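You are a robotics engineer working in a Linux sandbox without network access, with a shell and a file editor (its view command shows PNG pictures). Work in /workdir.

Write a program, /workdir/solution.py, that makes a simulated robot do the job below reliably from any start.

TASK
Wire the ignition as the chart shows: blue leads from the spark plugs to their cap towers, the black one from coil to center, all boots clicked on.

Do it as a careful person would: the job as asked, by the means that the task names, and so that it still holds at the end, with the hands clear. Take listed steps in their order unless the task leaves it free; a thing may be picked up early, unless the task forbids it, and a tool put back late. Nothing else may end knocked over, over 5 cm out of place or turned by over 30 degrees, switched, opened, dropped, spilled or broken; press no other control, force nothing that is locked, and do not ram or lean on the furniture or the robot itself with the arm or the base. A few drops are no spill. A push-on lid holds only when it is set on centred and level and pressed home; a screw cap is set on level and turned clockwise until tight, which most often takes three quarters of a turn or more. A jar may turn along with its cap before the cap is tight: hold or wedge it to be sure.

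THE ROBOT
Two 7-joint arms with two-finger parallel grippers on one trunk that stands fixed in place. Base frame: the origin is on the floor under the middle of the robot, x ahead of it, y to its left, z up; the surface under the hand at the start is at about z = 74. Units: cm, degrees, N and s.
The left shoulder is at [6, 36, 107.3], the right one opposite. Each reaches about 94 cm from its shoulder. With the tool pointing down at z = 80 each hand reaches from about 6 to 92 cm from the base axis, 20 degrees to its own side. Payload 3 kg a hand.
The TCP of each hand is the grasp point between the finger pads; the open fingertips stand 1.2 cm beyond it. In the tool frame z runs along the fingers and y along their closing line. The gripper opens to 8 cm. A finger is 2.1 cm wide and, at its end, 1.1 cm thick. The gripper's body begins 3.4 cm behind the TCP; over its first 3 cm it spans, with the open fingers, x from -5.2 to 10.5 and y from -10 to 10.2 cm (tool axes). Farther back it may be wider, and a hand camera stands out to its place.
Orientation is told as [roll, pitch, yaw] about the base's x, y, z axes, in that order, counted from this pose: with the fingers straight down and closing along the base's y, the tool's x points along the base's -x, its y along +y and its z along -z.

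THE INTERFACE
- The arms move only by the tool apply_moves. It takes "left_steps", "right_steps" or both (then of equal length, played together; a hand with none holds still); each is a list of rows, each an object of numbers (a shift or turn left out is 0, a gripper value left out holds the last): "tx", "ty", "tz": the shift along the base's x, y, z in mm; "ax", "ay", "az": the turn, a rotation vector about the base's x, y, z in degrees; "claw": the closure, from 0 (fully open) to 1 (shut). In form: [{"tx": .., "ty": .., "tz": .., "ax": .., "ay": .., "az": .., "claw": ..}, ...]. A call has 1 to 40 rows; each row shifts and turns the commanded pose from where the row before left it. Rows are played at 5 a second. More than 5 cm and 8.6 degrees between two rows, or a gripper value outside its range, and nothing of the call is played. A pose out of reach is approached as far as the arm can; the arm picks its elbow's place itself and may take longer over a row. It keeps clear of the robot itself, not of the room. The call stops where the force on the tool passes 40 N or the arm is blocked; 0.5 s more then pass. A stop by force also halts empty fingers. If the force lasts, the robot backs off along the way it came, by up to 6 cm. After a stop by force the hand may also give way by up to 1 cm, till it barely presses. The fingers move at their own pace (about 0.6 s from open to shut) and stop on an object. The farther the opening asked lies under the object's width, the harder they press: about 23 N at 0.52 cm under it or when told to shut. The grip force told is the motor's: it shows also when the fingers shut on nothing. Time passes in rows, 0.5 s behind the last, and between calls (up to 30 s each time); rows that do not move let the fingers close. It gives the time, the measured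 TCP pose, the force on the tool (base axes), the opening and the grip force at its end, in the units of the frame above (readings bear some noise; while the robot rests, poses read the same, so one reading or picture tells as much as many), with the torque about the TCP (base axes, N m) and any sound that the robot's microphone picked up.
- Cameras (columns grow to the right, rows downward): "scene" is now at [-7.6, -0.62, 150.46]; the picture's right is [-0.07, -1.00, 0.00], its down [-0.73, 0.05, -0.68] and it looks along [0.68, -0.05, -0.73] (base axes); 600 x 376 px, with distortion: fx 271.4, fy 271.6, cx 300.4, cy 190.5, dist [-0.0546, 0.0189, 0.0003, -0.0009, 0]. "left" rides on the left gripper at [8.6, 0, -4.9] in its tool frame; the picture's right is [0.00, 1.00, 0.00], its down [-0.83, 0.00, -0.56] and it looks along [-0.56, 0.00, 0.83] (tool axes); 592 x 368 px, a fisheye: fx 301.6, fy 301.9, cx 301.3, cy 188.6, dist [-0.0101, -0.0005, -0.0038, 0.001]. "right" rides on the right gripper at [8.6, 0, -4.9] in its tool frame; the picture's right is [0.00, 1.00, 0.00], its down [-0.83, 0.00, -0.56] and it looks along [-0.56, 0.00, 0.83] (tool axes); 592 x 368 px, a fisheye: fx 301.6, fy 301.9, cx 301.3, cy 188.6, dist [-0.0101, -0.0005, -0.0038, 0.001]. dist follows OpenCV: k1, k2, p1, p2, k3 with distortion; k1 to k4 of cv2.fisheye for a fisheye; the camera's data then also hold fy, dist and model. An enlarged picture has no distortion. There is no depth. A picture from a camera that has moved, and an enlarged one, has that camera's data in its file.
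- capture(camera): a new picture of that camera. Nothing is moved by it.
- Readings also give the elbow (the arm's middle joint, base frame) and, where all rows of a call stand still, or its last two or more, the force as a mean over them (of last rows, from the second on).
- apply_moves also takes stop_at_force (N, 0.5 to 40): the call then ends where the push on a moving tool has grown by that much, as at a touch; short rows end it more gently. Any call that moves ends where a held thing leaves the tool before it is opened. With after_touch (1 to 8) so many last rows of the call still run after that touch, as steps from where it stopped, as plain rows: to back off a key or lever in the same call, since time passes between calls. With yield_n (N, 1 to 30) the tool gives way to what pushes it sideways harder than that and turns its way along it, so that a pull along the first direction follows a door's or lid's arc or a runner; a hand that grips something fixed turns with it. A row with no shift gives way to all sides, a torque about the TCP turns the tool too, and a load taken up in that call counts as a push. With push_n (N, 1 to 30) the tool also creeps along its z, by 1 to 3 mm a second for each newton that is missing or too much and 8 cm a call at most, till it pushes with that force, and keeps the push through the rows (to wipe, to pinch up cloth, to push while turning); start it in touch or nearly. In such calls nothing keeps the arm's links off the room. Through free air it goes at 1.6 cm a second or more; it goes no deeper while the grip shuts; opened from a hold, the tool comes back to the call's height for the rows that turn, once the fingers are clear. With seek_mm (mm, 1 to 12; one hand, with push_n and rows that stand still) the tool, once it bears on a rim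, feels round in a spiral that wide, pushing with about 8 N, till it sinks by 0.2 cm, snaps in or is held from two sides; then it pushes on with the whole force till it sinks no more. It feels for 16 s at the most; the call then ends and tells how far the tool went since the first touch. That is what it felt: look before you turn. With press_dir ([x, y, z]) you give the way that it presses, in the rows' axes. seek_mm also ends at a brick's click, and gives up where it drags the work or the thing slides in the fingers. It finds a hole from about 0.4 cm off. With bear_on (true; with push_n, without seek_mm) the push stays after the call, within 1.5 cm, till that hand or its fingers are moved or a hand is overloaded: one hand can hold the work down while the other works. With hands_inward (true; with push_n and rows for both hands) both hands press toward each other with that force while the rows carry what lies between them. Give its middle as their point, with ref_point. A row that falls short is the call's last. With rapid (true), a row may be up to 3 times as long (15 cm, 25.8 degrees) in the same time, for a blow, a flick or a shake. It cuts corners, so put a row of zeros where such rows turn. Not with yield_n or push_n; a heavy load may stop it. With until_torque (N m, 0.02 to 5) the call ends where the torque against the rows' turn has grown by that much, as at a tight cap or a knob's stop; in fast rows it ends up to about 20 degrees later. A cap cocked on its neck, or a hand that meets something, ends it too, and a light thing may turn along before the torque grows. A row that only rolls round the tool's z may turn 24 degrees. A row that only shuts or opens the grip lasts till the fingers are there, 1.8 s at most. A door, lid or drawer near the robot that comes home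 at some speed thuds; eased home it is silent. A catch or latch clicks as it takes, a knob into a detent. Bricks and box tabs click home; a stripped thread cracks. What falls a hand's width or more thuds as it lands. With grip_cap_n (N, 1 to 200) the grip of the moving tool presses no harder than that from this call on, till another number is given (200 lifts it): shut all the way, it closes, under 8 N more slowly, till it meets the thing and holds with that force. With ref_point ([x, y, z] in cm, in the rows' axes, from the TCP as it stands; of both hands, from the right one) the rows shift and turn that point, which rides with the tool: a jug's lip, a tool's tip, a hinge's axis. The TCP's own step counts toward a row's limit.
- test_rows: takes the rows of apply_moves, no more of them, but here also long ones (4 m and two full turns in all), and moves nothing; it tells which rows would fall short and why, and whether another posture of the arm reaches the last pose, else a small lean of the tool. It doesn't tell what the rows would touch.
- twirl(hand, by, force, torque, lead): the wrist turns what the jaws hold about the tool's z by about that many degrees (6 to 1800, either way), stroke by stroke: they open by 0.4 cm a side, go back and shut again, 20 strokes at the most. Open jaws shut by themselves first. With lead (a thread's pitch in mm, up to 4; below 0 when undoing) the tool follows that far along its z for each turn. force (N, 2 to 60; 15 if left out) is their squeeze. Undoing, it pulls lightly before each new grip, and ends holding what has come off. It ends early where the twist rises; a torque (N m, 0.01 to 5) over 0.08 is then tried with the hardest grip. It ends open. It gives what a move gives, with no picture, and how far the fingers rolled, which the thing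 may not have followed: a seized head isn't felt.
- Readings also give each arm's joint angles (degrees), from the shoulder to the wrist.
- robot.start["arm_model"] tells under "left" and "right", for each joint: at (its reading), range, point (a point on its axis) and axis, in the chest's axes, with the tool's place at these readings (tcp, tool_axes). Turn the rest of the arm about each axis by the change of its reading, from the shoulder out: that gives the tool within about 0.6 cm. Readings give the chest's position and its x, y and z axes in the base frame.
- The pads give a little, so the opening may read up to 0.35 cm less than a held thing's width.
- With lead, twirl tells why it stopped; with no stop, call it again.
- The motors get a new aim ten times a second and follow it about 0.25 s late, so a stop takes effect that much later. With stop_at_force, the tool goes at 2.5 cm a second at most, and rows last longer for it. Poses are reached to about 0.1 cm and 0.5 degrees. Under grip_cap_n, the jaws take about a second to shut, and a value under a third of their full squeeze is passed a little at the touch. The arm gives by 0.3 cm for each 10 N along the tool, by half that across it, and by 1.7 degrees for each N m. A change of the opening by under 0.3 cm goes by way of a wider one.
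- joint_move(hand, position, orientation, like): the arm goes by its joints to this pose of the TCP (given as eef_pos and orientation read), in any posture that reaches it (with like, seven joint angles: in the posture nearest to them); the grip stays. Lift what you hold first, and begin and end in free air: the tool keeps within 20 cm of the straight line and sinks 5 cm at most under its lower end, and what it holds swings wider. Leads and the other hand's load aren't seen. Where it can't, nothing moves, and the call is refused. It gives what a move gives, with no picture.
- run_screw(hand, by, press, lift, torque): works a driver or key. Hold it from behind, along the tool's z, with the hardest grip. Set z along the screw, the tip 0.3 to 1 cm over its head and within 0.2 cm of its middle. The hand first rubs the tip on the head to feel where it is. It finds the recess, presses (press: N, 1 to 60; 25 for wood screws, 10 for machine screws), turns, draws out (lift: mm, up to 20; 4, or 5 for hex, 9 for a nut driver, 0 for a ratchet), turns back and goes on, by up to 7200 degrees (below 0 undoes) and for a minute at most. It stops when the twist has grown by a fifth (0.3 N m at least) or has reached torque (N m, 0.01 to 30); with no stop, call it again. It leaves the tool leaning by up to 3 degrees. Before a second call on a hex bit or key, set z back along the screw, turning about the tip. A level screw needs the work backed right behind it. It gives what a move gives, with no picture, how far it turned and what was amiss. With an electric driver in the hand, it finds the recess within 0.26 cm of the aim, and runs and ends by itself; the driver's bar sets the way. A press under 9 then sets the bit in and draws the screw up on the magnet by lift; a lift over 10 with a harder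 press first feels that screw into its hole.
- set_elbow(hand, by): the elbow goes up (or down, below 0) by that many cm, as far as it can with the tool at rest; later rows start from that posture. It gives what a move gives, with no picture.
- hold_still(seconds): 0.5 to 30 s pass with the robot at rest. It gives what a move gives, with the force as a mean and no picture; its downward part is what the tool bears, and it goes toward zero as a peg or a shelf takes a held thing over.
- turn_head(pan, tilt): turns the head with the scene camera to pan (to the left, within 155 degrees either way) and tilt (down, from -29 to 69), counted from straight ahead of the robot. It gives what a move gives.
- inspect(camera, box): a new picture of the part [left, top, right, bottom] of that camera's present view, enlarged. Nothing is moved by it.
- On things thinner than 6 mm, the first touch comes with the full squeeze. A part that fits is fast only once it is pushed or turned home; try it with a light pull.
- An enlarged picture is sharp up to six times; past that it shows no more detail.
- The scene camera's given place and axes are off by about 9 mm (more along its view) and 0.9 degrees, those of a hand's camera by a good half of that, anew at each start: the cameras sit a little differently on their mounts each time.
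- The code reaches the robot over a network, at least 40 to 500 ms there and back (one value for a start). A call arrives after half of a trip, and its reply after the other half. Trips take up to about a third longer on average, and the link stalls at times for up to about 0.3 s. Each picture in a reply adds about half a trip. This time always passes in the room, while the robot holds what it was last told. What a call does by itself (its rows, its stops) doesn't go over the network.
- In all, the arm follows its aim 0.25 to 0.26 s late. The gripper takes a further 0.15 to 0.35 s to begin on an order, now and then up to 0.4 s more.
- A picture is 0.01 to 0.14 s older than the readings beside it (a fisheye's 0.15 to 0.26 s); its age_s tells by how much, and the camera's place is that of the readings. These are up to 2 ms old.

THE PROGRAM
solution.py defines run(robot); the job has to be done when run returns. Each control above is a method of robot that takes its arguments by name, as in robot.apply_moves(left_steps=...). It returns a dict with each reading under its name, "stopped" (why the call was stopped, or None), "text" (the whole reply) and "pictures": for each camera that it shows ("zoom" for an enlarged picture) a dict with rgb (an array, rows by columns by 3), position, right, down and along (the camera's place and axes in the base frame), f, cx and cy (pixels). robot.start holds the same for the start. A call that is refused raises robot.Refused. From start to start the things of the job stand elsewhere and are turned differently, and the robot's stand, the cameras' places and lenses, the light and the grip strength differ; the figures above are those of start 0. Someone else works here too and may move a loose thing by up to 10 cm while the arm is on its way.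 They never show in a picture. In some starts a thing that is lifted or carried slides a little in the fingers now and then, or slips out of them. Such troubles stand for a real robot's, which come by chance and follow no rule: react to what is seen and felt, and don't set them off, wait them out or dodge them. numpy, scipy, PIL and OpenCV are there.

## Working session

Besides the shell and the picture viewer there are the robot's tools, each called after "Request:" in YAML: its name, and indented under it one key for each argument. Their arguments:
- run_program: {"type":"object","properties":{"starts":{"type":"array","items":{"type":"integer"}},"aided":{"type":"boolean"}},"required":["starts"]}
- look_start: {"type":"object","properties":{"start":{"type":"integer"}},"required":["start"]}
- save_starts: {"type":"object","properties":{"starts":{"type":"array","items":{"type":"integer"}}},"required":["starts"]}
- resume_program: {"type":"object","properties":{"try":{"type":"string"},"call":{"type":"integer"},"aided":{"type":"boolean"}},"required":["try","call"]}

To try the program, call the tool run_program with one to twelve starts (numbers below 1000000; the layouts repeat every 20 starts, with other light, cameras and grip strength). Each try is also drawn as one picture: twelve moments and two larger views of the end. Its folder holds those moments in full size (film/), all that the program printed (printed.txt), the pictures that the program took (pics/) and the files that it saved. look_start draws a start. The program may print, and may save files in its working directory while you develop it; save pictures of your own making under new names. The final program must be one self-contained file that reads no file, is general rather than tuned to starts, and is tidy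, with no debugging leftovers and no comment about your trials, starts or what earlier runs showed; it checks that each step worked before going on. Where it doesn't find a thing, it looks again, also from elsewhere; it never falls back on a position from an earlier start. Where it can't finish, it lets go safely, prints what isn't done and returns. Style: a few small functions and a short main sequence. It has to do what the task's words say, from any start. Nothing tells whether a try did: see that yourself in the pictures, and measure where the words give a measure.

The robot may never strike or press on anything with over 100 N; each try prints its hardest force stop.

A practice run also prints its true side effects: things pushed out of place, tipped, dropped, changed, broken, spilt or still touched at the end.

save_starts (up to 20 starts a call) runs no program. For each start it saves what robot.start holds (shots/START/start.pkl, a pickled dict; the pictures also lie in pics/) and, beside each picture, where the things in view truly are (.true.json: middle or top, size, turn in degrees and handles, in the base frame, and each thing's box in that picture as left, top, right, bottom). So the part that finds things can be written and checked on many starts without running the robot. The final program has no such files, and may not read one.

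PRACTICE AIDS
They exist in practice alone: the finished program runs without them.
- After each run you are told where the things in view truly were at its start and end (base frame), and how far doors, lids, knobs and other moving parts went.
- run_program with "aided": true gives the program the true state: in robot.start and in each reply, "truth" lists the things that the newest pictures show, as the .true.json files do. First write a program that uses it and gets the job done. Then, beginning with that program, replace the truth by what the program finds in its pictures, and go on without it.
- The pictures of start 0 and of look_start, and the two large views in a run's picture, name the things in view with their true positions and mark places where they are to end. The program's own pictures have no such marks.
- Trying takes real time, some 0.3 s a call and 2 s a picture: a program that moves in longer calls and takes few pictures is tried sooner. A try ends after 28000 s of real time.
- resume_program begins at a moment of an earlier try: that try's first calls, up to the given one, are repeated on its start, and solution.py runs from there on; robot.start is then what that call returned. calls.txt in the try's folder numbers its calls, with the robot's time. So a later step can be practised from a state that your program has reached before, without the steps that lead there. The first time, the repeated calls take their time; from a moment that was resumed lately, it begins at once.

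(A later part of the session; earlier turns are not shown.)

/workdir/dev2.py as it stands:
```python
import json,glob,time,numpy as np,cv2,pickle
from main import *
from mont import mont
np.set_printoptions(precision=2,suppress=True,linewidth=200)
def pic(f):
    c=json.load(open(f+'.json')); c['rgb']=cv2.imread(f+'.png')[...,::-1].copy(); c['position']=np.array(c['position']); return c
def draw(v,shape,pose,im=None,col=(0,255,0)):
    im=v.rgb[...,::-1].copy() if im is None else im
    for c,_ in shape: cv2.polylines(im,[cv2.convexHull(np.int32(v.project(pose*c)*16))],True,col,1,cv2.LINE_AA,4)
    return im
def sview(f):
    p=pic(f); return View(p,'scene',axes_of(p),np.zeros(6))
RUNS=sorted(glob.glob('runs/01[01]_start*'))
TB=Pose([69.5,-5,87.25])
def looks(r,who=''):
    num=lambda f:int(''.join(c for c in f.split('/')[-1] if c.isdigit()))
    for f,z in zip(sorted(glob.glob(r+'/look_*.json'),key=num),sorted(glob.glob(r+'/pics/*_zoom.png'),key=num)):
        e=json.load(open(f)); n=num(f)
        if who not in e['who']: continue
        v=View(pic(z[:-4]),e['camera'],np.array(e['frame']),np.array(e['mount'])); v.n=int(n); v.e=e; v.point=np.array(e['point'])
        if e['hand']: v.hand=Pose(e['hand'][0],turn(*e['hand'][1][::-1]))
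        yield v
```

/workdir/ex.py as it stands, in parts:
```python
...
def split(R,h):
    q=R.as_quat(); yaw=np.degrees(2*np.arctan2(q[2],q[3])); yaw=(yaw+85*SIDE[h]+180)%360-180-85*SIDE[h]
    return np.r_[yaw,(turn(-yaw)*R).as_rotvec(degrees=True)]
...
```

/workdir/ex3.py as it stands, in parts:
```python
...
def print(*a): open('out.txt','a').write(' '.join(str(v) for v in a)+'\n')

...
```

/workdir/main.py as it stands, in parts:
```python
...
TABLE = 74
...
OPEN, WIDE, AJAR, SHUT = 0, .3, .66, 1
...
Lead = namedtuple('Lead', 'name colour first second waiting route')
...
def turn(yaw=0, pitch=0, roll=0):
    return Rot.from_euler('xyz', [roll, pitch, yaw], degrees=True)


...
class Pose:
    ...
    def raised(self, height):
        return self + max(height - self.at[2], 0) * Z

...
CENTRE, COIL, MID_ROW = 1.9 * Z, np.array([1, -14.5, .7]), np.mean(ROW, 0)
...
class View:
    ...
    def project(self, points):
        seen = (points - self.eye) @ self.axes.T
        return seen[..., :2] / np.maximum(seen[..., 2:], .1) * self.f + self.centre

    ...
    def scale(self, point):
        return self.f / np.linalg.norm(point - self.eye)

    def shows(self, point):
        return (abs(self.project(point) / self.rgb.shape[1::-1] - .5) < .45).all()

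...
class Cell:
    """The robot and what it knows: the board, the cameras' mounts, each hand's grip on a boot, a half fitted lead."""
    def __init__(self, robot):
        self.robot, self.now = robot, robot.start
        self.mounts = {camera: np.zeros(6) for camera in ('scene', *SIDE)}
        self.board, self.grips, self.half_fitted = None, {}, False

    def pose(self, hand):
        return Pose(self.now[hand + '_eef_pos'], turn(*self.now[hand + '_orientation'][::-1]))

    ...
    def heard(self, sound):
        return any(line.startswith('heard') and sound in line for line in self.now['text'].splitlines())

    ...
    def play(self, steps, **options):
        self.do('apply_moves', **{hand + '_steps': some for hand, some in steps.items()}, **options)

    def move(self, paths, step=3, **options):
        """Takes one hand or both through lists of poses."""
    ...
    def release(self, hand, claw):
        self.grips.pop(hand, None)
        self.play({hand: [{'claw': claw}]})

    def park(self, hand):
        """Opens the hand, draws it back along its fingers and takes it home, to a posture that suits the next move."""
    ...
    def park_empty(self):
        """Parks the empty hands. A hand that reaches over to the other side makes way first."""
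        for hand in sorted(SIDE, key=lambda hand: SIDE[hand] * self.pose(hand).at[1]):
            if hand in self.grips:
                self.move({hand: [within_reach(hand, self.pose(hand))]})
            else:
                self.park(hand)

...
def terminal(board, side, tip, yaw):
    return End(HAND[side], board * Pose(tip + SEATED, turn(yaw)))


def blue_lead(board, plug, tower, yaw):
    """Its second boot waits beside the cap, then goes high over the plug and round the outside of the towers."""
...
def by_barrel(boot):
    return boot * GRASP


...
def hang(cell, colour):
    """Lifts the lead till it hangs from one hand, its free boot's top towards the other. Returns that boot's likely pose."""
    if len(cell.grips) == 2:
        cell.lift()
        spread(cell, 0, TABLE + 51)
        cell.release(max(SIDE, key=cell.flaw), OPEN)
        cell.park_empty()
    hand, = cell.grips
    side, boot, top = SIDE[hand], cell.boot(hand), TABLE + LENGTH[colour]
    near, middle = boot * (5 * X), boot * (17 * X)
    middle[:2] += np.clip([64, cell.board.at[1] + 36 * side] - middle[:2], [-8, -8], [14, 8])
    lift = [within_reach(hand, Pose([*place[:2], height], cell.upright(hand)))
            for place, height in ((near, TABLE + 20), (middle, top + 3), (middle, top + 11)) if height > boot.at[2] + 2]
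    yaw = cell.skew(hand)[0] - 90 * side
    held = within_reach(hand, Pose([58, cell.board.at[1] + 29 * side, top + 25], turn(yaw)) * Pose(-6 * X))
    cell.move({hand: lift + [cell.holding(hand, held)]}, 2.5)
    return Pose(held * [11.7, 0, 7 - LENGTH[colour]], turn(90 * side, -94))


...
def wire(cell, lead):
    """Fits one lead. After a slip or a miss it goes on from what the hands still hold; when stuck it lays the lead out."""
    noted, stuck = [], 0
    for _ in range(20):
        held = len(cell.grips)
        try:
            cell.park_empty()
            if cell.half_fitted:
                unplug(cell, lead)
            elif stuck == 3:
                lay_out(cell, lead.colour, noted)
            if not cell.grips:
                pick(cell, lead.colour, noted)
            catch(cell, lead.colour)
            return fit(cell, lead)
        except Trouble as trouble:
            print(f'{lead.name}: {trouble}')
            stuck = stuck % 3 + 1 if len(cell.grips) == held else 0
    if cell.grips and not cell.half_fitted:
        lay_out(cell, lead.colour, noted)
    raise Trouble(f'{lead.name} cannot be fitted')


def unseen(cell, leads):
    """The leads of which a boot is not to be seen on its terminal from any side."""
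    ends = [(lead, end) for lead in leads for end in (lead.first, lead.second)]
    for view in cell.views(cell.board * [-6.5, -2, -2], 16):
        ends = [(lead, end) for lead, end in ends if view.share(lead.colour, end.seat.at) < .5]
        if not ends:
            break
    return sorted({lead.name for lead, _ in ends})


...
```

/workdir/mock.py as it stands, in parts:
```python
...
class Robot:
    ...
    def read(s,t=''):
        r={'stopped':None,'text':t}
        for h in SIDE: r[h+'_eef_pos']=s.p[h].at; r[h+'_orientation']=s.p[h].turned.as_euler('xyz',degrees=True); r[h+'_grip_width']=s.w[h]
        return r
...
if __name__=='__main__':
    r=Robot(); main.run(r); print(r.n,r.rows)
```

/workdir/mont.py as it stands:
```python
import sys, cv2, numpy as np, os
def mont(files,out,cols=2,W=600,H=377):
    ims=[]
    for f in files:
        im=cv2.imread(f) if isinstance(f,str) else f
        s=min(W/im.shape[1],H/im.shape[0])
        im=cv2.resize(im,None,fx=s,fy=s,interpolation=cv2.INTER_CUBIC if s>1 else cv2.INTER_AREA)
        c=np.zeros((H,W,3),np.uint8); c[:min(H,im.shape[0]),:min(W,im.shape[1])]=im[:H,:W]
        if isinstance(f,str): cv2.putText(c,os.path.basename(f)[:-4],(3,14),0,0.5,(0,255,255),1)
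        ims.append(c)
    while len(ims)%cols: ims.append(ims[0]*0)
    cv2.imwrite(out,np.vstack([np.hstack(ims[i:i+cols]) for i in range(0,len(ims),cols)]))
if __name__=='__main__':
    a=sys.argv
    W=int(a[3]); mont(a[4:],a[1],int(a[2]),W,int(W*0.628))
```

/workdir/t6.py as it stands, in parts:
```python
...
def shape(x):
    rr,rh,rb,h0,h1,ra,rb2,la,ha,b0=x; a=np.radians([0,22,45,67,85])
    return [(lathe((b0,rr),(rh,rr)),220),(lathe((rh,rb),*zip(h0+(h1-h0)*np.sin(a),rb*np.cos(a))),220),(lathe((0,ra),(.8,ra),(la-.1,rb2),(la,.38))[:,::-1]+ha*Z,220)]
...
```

```bash
cd /workdir && python3 - <<'E'
import glob,cv2,numpy as np
from mont import mont
fs=[]
for s in (40,141,242,343,444,545,646,747,848,949,1058,1159):
    z=sorted(glob.glob('runs/028_start%d/pics/*_zoom.png'%s),key=lambda f:int(f.split('/')[-1].split('_')[0]))[-1]
    im=cv2.imread(z); h,w=im.shape[:2]; im=im[int(.1*h):int(.9*h),int(.2*w):int(.8*w)]
    fs.append('/tmp/end%d.png'%s); cv2.imwrite(fs[-1],cv2.resize(im,None,fx=1.6,fy=1.6,interpolation=cv2.INTER_CUBIC)); print(z,(h,w))
mont(fs,'m.jpg',4,480,420)
E
tail -4 runs/028_start40/calls.txt; ls runs/028_start40/film
```

```text
runs/028_start40/pics/598_zoom.png (592, 592)
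runs/028_start141/pics/542_zoom.png (592, 592)
runs/028_start242/pics/602_zoom.png (592, 592)
runs/028_start343/pics/544_zoom.png (592, 592)
runs/028_start444/pics/547_zoom.png (592, 592)
runs/028_start545/pics/546_zoom.png (592, 592)
runs/028_start646/pics/548_zoom.png (592, 592)
runs/028_start747/pics/546_zoom.png (592, 592)
runs/028_start848/pics/548_zoom.png (592, 592)
runs/028_start949/pics/545_zoom.png (592, 592)
runs/028_start1058/pics/544_zoom.png (592, 592)
runs/028_start1159/pics/547_zoom.png (592, 592)
554 846.1 s inspect
555 847.0 s apply_moves
556 850.1 s apply_moves
557 850.9 s joint_move
00_0s.png
01_40s.png
02_98s.png
03_161s.png
04_231s.png
05_320s.png
06_442s.png
07_519s.png
08_587s.png
09_647s.png
10_778s.png
11_851s.png
```

View /workdir/m.jpg

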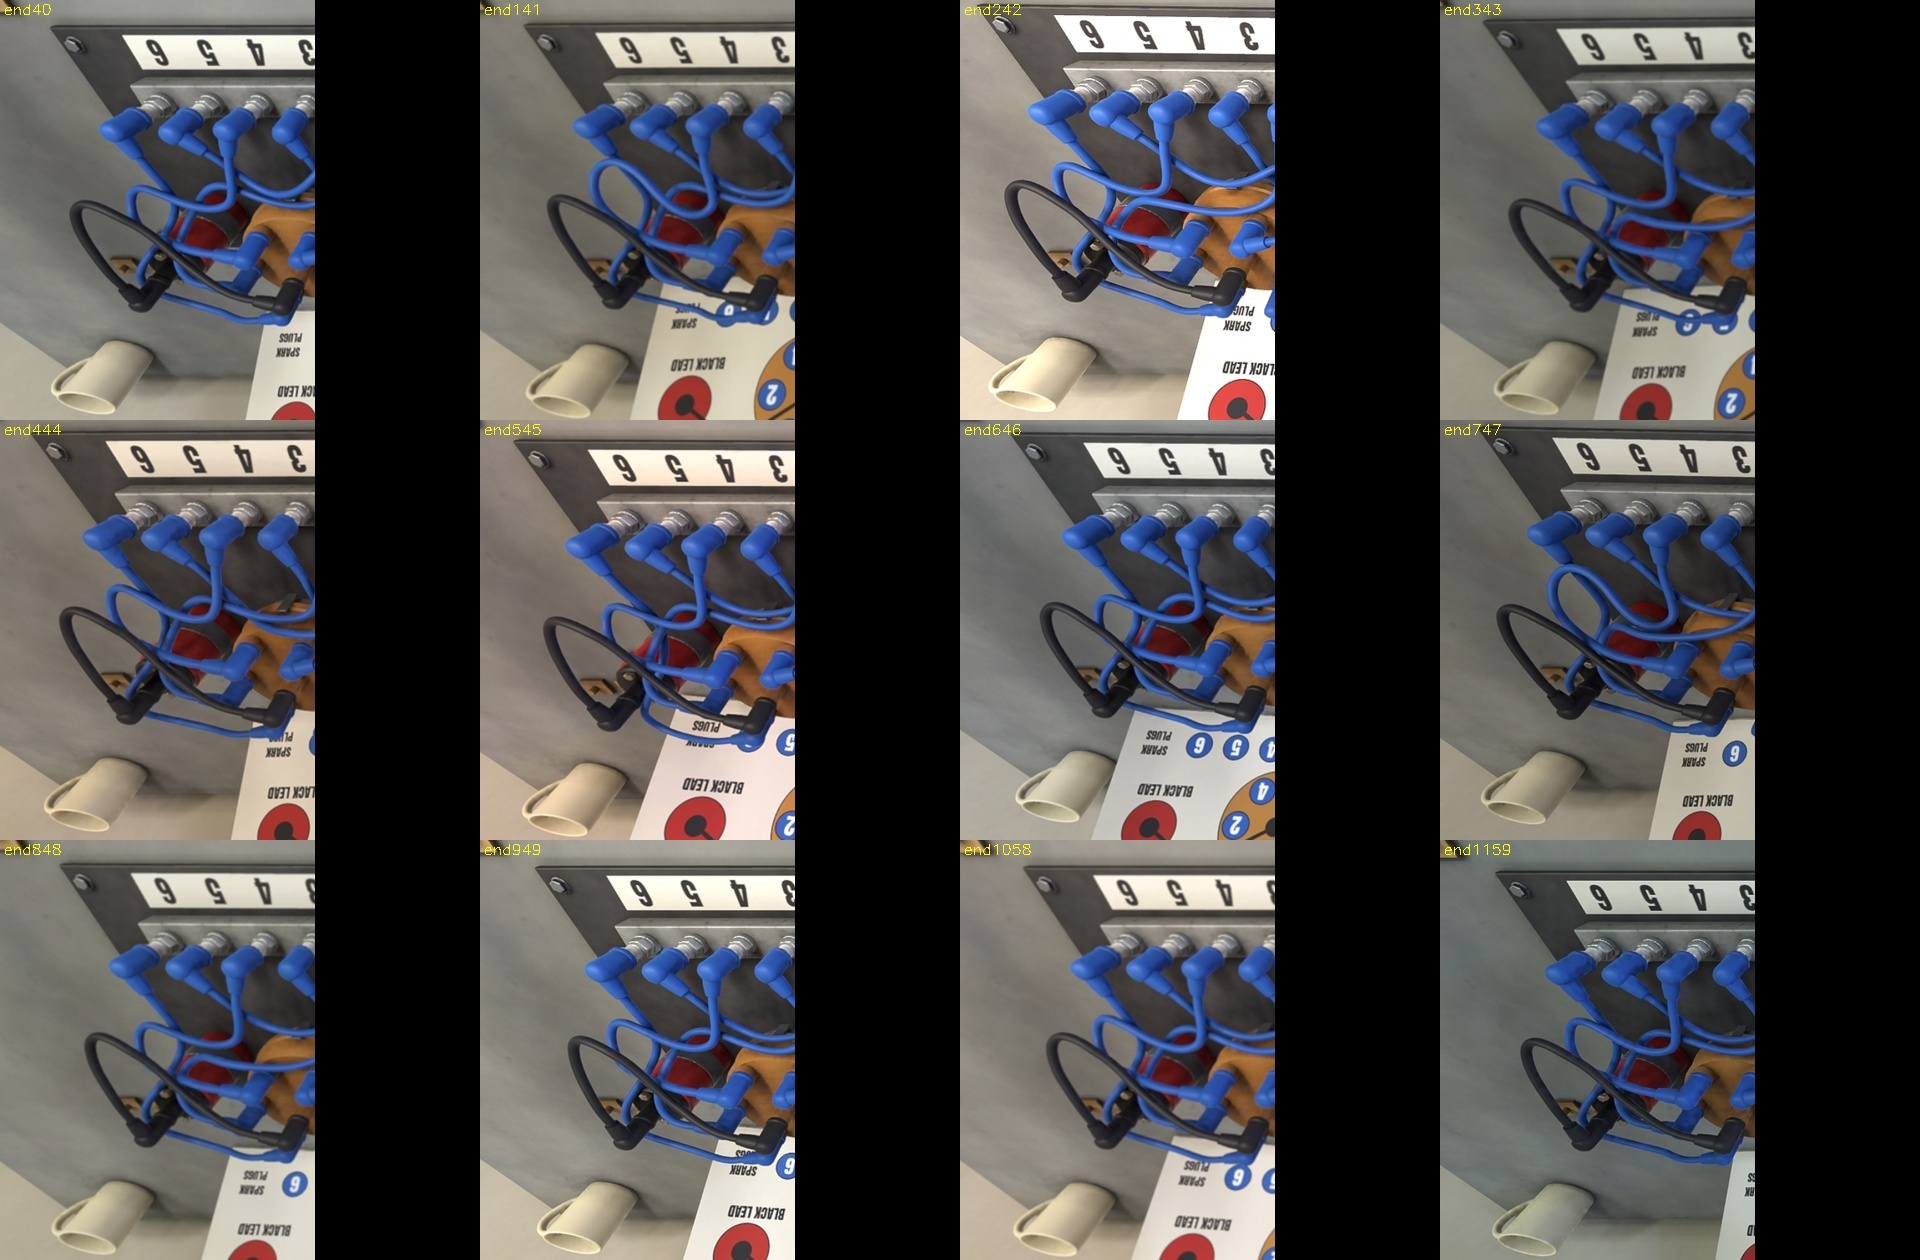

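```bash
cd /workdir && python3 - <<'E'
import glob,cv2,json,numpy as np
from dev2 import *
fs=[]
for s in (40,141,242,343,444,545,646,747,848,949,1058,1159):
    z=sorted(glob.glob('runs/028_start%d/pics/*_zoom.png'%s),key=lambda f:int(f.split('/')[-1].split('_')[0]))[-2]
    v=sview(z[:-4]); c=v.project(np.array([63,2,85.])); k=int(11*v.scale(np.array([63,2,85.])))
    fs.append('/tmp/end%d.png'%s); cv2.imwrite(fs[-1],cv2.resize(cv2.getRectSubPix(cv2.imread(z),(2*k,2*k),tuple(c)),(440,440),interpolation=cv2.INTER_CUBIC))
mont(fs,'m.jpg',4,440,440)
E
```

```text
(no output)
```

View /workdir/m.jpg

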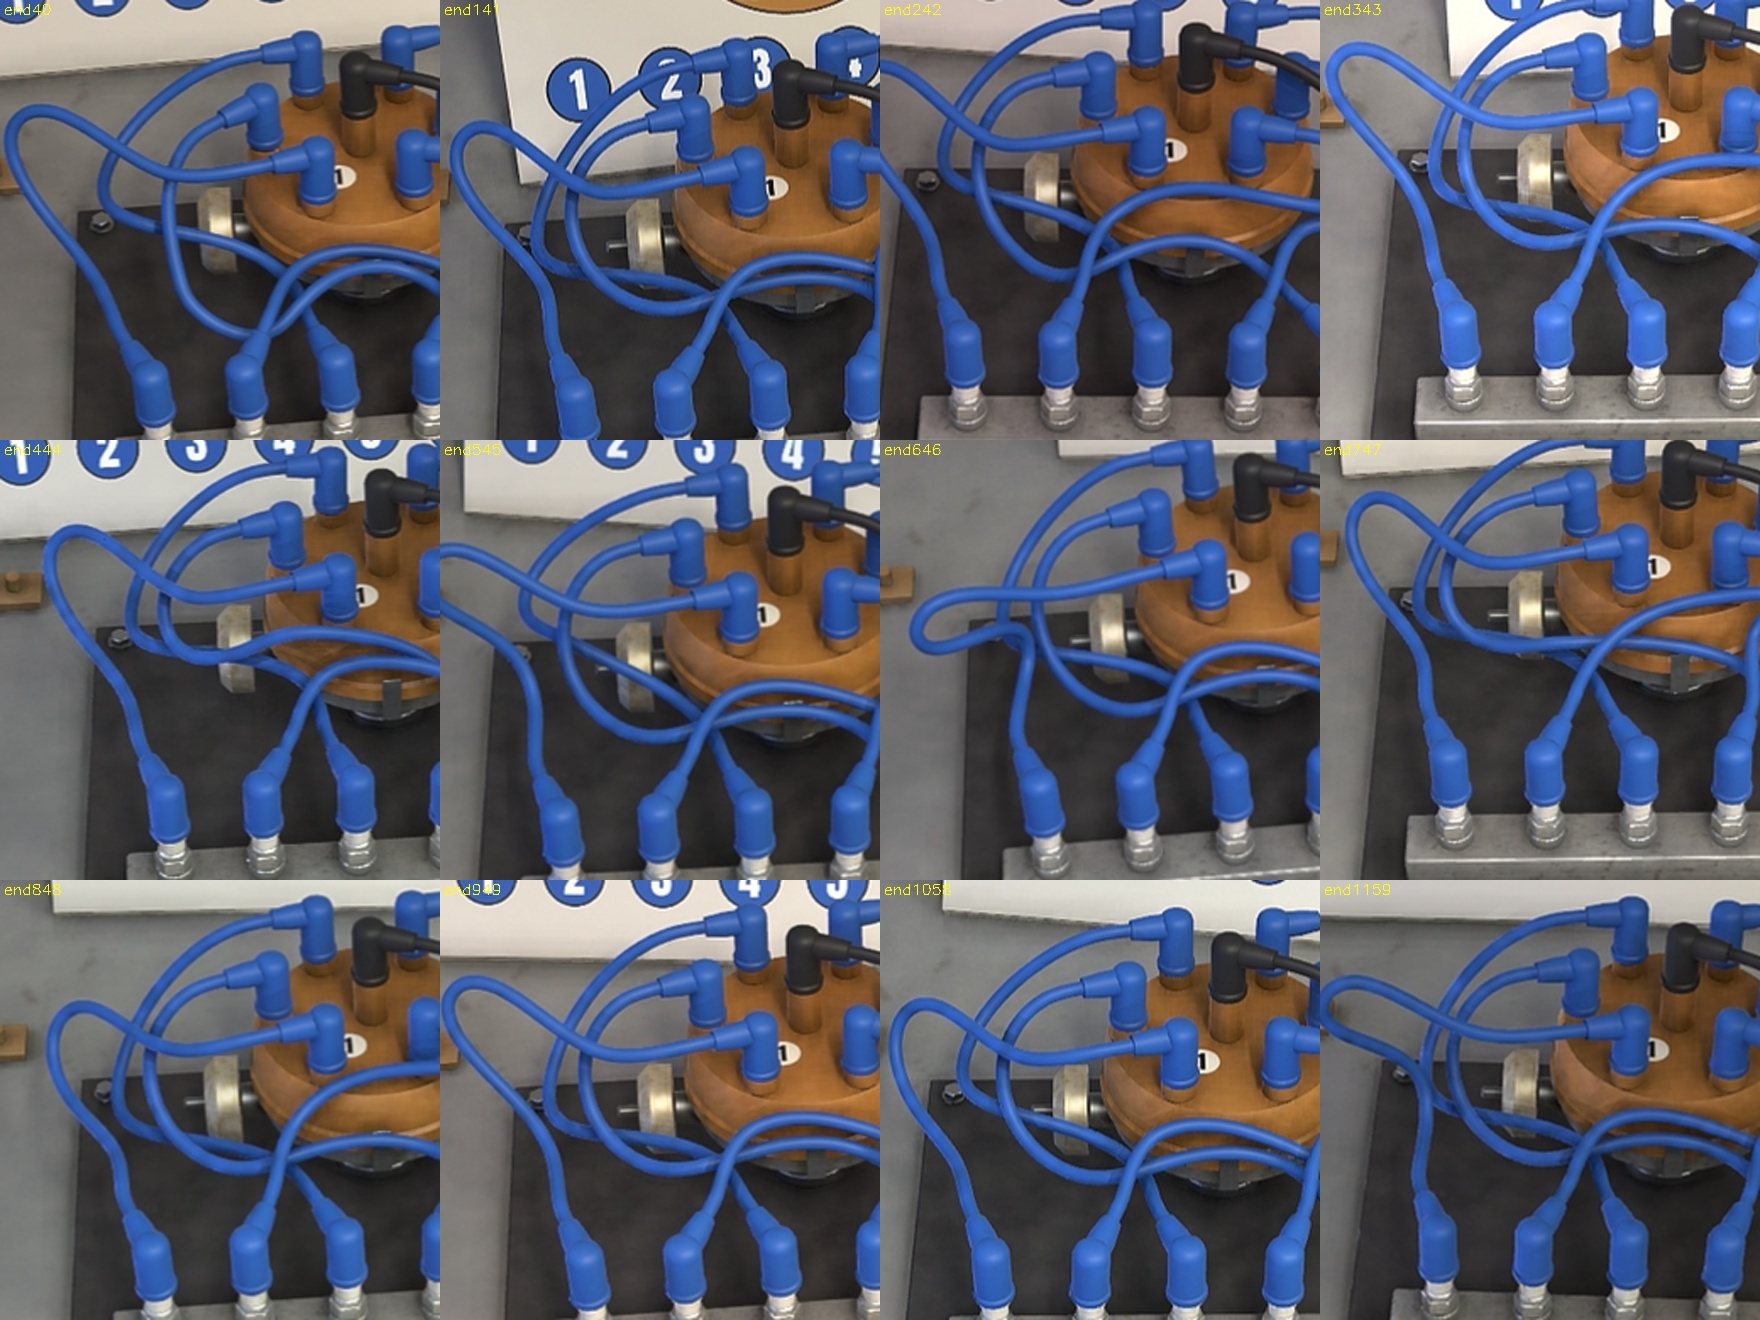

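```bash
cd /workdir && python3 - <<'E'
import glob,cv2,json,numpy as np
from dev2 import *
fs=[]
P=np.array([69.5,0,87.5])
for z in sorted(glob.glob('runs/028_start40/pics/*.png'),key=lambda f:int(f.split('/')[-1].split('_')[0])):
    n=int(z.split('/')[-1].split('_')[0])
    if not 230<n<420 or 'zoom' not in z and 'scene' not in z: continue
    try: v=sview(z[:-4])
    except Exception as e: print(z,e); continue
    if not v.shows(P) or (P-v.eye)@v.axes[2]<3: continue
    c=v.project(P); k=int(9*v.scale(P))
    fs.append('/tmp/%s'%z.split('/')[-1]); cv2.imwrite(fs[-1],cv2.resize(cv2.getRectSubPix(cv2.imread(z),(2*k,2*k),tuple(c)),(230,230),interpolation=cv2.INTER_CUBIC))
print(len(fs)); mont(fs,'m.jpg',8,230,230)
E
grep -n inspect runs/028_start40/calls.txt | awk -F: '{print $2}' | awk '$1>215 && $1<400{printf "%s(%s) ",$1,$2}'; ls runs/028_start40/pics | grep zoom.png | awk -F_ '$1>230 && $1<420{printf "%s ",$1}'
```

```text
21
222(318.3) 225(320.4) 230(328.0) 241(349.1) 250(362.9) 253(364.5) 258(370.6) 263(378.8) 273(401.9) 276(403.6) 291(440.2) 294(441.9) 298(449.4) 301(451.0) 309(466.1) 324(491.5) 327(493.2) 335(507.6) 338(509.8) 343(517.3) 354(537.2) 363(551.6) 366(553.1) 371(557.7) 376(565.6) 386(588.1) 389(589.8) 397(604.1) 242 245 253 257 262 274 284 287 292 297 308 311 327 330 334 337 345 361 364 372 375 380 392 402 405 410 415 
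```

View /workdir/m.jpg

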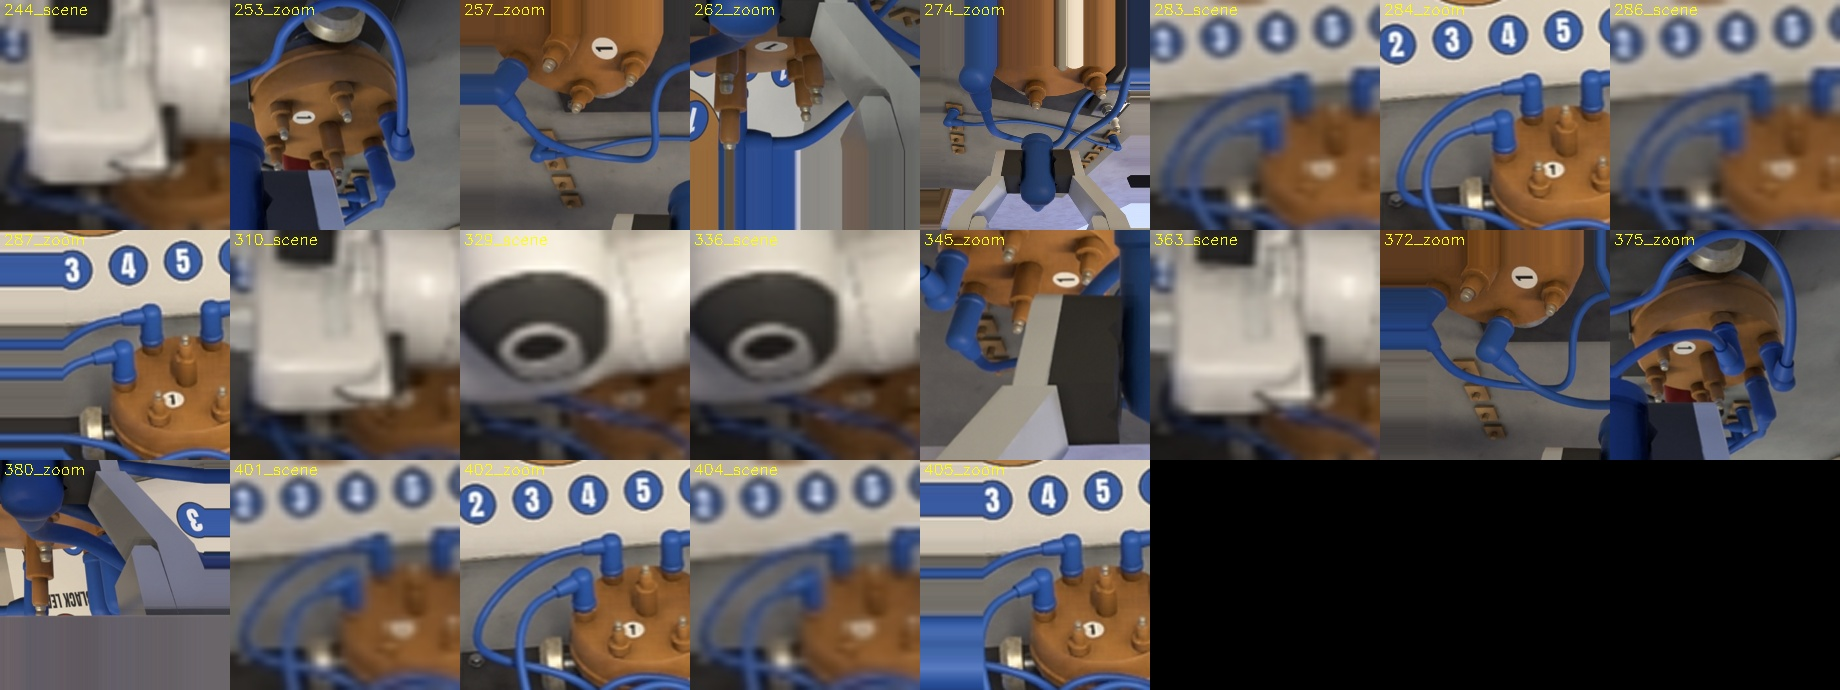

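```bash
cd /workdir && sed -n 276,292p runs/028_start40/calls.txt | tr '\n' ';'; cp main.py solution.py && cat >> solution.py <<'E'


def run(robot):
    cell = Cell(robot)
    def show(n):
        print(n, cell.now['right_eef_pos'], cell.now['right_ft_force'], cell.now['right_grip_width'], [l[:70] for l in cell.now['text'].split('\n') if 'stop' in l or 'heard' in l])
    for at, yaw in (([69.5, 0, 88.2], 120), ([73.83, -2.5, 88.1], 100)):
        boot = Pose(at, turn(yaw))
        cell.release('right', AJAR)
        cell.move({'right': [by_barrel(boot).raised(101)]})
        cell.move({'right': [by_barrel(boot)]}, 1, stop_at_force=10)
        cell.play({'right': [{'claw': SHUT}, {}, {}, {}]}); show('shut')
        for i in range(6):
            cell.play({'right': [{'tz': 1}, {}, {}]}); show('pull')
            if cell.heard('pop'): break
        cell.release('right', AJAR)
        cell.move({'right': [cell.pose('right').raised(101)]})
E
python3 -c "import solution"
```

```text
276 403.6 s inspect;277 409.5 s apply_moves;278 410.3 s apply_moves;279 412.1 s apply_moves;280 413.7 s apply_moves;281 417.2 s apply_moves;282 418.2 s apply_moves;283 419.5 s apply_moves;284 423.3 s apply_moves;285 424.4 s joint_move;286 430.7 s apply_moves;287 431.9 s apply_moves;288 438.7 s apply_moves;289 439.9 s hold_still;290 440.0 s capture;291 440.2 s inspect;292 441.5 s hold_still;
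```

Request:
resume_program:
  try: "028_start40"
  call: 557

```text
start 40: the program ran to its end; ended at 893 s after 24 calls; force stops 0; side effects: none; picture: runs/029_start40/film.png
truly, at the start (base frame, cm): blue spark lead middle [64.0, 16.5, 75.6]; blue lead boot middle [80.4, 16.5, 76.3], turned 180.0 degrees; blue lead boot middle [47.6, 16.5, 76.3], turned 0.0 degrees; blue spark lead middle [64.0, 21.3, 75.6]; blue lead boot middle [80.4, 21.3, 76.3], turned 180.0 degrees; blue lead boot middle [47.6, 21.3, 76.3], turned 0.0 degrees; blue spark lead middle [64.0, 26.1, 75.6]; blue lead boot middle [80.4, 26.1, 76.3], turned 180.0 degrees; blue lead boot middle [47.6, 26.1, 76.3], turned 0.0 degrees; blue spark lead middle [64.0, 30.9, 75.6]; blue lead boot middle [80.4, 30.9, 76.3], turned 180.0 degrees; blue lead boot middle [47.6, 30.9, 76.3], turned 0.0 degrees; blue spark lead middle [64.0, -33.8, 75.6]; blue lead boot middle [80.4, -33.8, 76.3], turned 180.0 degrees; blue lead boot middle [47.6, -33.8, 76.3], turned 0.0 degrees; blue spark lead middle [64.0, -38.6, 75.6]
truly, at the end (base frame, cm): blue spark lead middle [59.8, -6.1, 81.7]; blue lead boot middle [58.3, -17.7, 80.5], turned 96.0 degrees; blue lead boot middle [62.9, -7.6, 76.5], turned 77.0 degrees; blue spark lead middle [63.3, -0.6, 84.1]; blue lead boot middle [69.3, 0.6, 87.1], turned 105.0 degrees; blue lead boot middle [56.1, -11.5, 81.9], turned 33.0 degrees; blue spark lead middle [69.1, -17.1, 85.0]; blue lead boot middle [56.1, -16.5, 81.9], turned 6.0 degrees; blue lead boot middle [73.9, -8.1, 87.1], turned -80.0 degrees; blue spark lead middle [67.8, 3.9, 84.3]; blue lead boot middle [73.8, -1.9, 87.5], turned 95.0 degrees; blue lead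 boot middle [56.1, -2.4, 81.9], turned 24.0 degrees; blue spark lead middle [62.8, -14.1, 84.4]; blue lead boot middle [65.0, -8.1, 87.1], turned -104.0 degrees; blue lead boot middle [56.0, -7.5, 82.0], turned -20.0 degrees; blue spark lead middle [64.2, 7.9, 86.6]
shut [69.39, 0.09, 87.71] [4.1, 2.5, 0.3] 1.83 []
pull [69.38, 0.09, 87.71] [3.4, 2.9, 0.3] 1.83 []
pull [69.38, 0.09, 87.71] [4.4, 2.8, -0.6] 1.83 []
pull [69.39, 0.09, 87.71] [5.0, 3.2, -2.2] 1.83 []
pull [69.39, 0.09, 87.71] [5.7, 3.7, -3.7] 1.83 []
pull [69.39, 0.09, 87.71] [6.8, 4.3, -4.8] 1.83 []
pull [69.38, 0.09, 87.72] [7.4, 4.2, -7.6] 1.83 []
shut [73.83, -2.49, 87.55] [0.0, 0.8, -0.1] 1.75 []
pull [73.83, -2.49, 87.55] [-0.1, 0.6, -2.2] 1.75 []
pull [73.83, -2.49, 87.55] [0.9, 0.3, -5.2] 1.75 []
pull [73.83, -2.49, 87.56] [0.4, 0.1, -7.4] 1.75 []
pull [73.83, -2.47, 87.69] [0.0, 0.0, -8.0] 1.75 []
pull [73.83, -2.46, 87.73] [0.0, -0.6, -7.8] 1.75 []
pull [73.84, -2.48, 87.89] [-0.7, -0.9, -8.1] 1.75 []
```

```bash
cd /workdir && python3 - <<'E'
s=open('main.py').read()
def rep(a,b):
    global s
    assert s.count(a)==1,a
    s=s.replace(a,b)
rep('''        self.board, self.grips, self.half_fitted = None, {}, False
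''','''        self.board, self.grips, self.half_fitted, self.mishaps = None, {}, False, 0
''')
rep('''            print(f'{lead.name}: {trouble}')
''','''            print(f'{lead.name}: {trouble}')
            cell.mishaps += 1
''')
rep('''def unseen(cell, leads):''','''def press_home(cell, leads, hand='right'):
    """Presses on every fitted boot with the shut fingertips, since a lead that swings loose can tug at the others."""
    cell.play({hand: [{'claw': SHUT}]})
    for _, seat in (end for lead in leads for end in (lead.first, lead.second)):
        over = Pose(seat.at + 3.5 * Z)
        cell.move({hand: [over.raised(TABLE + 25), over]}, 2)
        cell.play({hand: [{'tz': -2}] * 14}, stop_at_force=20)
        cell.move({hand: [over.raised(TABLE + 25)]}, 2)
    cell.park(hand)


def unseen(cell, leads):''')
rep('''        cell.park_empty()
        undone = unseen(cell, leads)
''','''        cell.park_empty()
        if cell.mishaps:
            press_home(cell, leads)
        undone = unseen(cell, leads)
''')
open('main.py','w').write(s)
E
cp main.py solution.py && cat >> solution.py <<'E'


def run(robot):
    cell = Cell(robot); cell.board = board = Pose([69.56, -4.93, 87.2])
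    plugs = [0, 4, 2, 5, 1, 3]
    leads = [blue_lead(board, plugs[t], t, yaw) for t, yaw in ((2, 105), (3, -80), (1, 105), (4, -105), (0, 105), (5, -105))]
    leads += [Lead('coil lead', 'black', terminal(board, 1, CENTRE, -110), terminal(board, -1, COIL, 180), None, None)]
    def heights():
        r = robot.capture(camera='scene'); print('z', [round(t['centre'][2], 2) for t in r['truth'] if 'boot' in t['name']])
    heights()
    for (hand, boot), n in ((leads[0].second, 6), (leads[1].second, 9), (leads[2].first, 7), (leads[2].second, 5)):
        cell.release(hand, AJAR)
        cell.move({hand: [by_barrel(boot).raised(101)]})
        cell.move({hand: [by_barrel(boot)]}, 1, stop_at_force=10)
        cell.play({hand: [{'claw': SHUT}, {}, {}, {}]})
        cell.play({hand: [{'tz': 1}] * n + [{}] * 3}); print('pull', n, cell.heard('pop'))
        cell.release(hand, AJAR); cell.park(hand)
    heights()
    play = cell.play
    def told(steps, **o):
        play(steps, **o)
        if o.get('stop_at_force') == 20: print(cell.now['right_eef_pos'], [l[:22] + l[55:75] for l in cell.now['text'].split('\n') if 'stopped' in l or 'heard' in l])
    cell.play = told
    press_home(cell, leads)
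    heights(); print(unseen(cell, leads))
E
python3 -c "import solution"; tail -1 runs/028_start141/calls.txt; sed -i 's/^    r=Robot(); main.run(r)/    main.Cell.__init__0=main.Cell.__init__; main.Cell.__init__=lambda s,r:(s.__init__0(r),setattr(s,"mishaps",1))[0]; r=Robot(); main.run(r)/' mock.py; python3 mock.py | tail -3
```

```text
505 739.2 s joint_move
coil lead left [69.5 -5.  90. ] -110 [ 70.5 -19.5  88.8] 180
All seven leads are clicked on.
277 2261
```

```bash
cd /workdir && python3 -c "import solution; print('ok')" && diff main.py solution.py | head -80 && wc -l main.py
```

```text
ok
758a759,783
> 
> 
> def run(robot):
>     cell = Cell(robot); cell.board = board = Pose([69.56, -4.93, 87.2])
>     plugs = [0, 4, 2, 5, 1, 3]
>     leads = [blue_lead(board, plugs[t], t, yaw) for t, yaw in ((2, 105), (3, -80), (1, 105), (4, -105), (0, 105), (5, -105))]
>     leads += [Lead('coil lead', 'black', terminal(board, 1, CENTRE, -110), terminal(board, -1, COIL, 180), None, None)]
>     def heights():
>         r = robot.capture(camera='scene'); print('z', [round(t['centre'][2], 2) for t in r['truth'] if 'boot' in t['name']])
>     heights()
>     for (hand, boot), n in ((leads[0].second, 6), (leads[1].second, 9), (leads[2].first, 7), (leads[2].second, 5)):
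>         cell.release(hand, AJAR)
>         cell.move({hand: [by_barrel(boot).raised(101)]})
>         cell.move({hand: [by_barrel(boot)]}, 1, stop_at_force=10)
>         cell.play({hand: [{'claw': SHUT}, {}, {}, {}]})
>         cell.play({hand: [{'tz': 1}] * n + [{}] * 3}); print('pull', n, cell.heard('pop'))
>         cell.release(hand, AJAR); cell.park(hand)
>     heights()
>     play = cell.play
>     def told(steps, **o):
>         play(steps, **o)
>         if o.get('stop_at_force') == 20: print(cell.now['right_eef_pos'], [l[:22] + l[55:75] for l in cell.now['text'].split('\n') if 'stopped' in l or 'heard' in l])
>     cell.play = told
>     press_home(cell, leads)
>     heights(); print(unseen(cell, leads))
758 main.py
```

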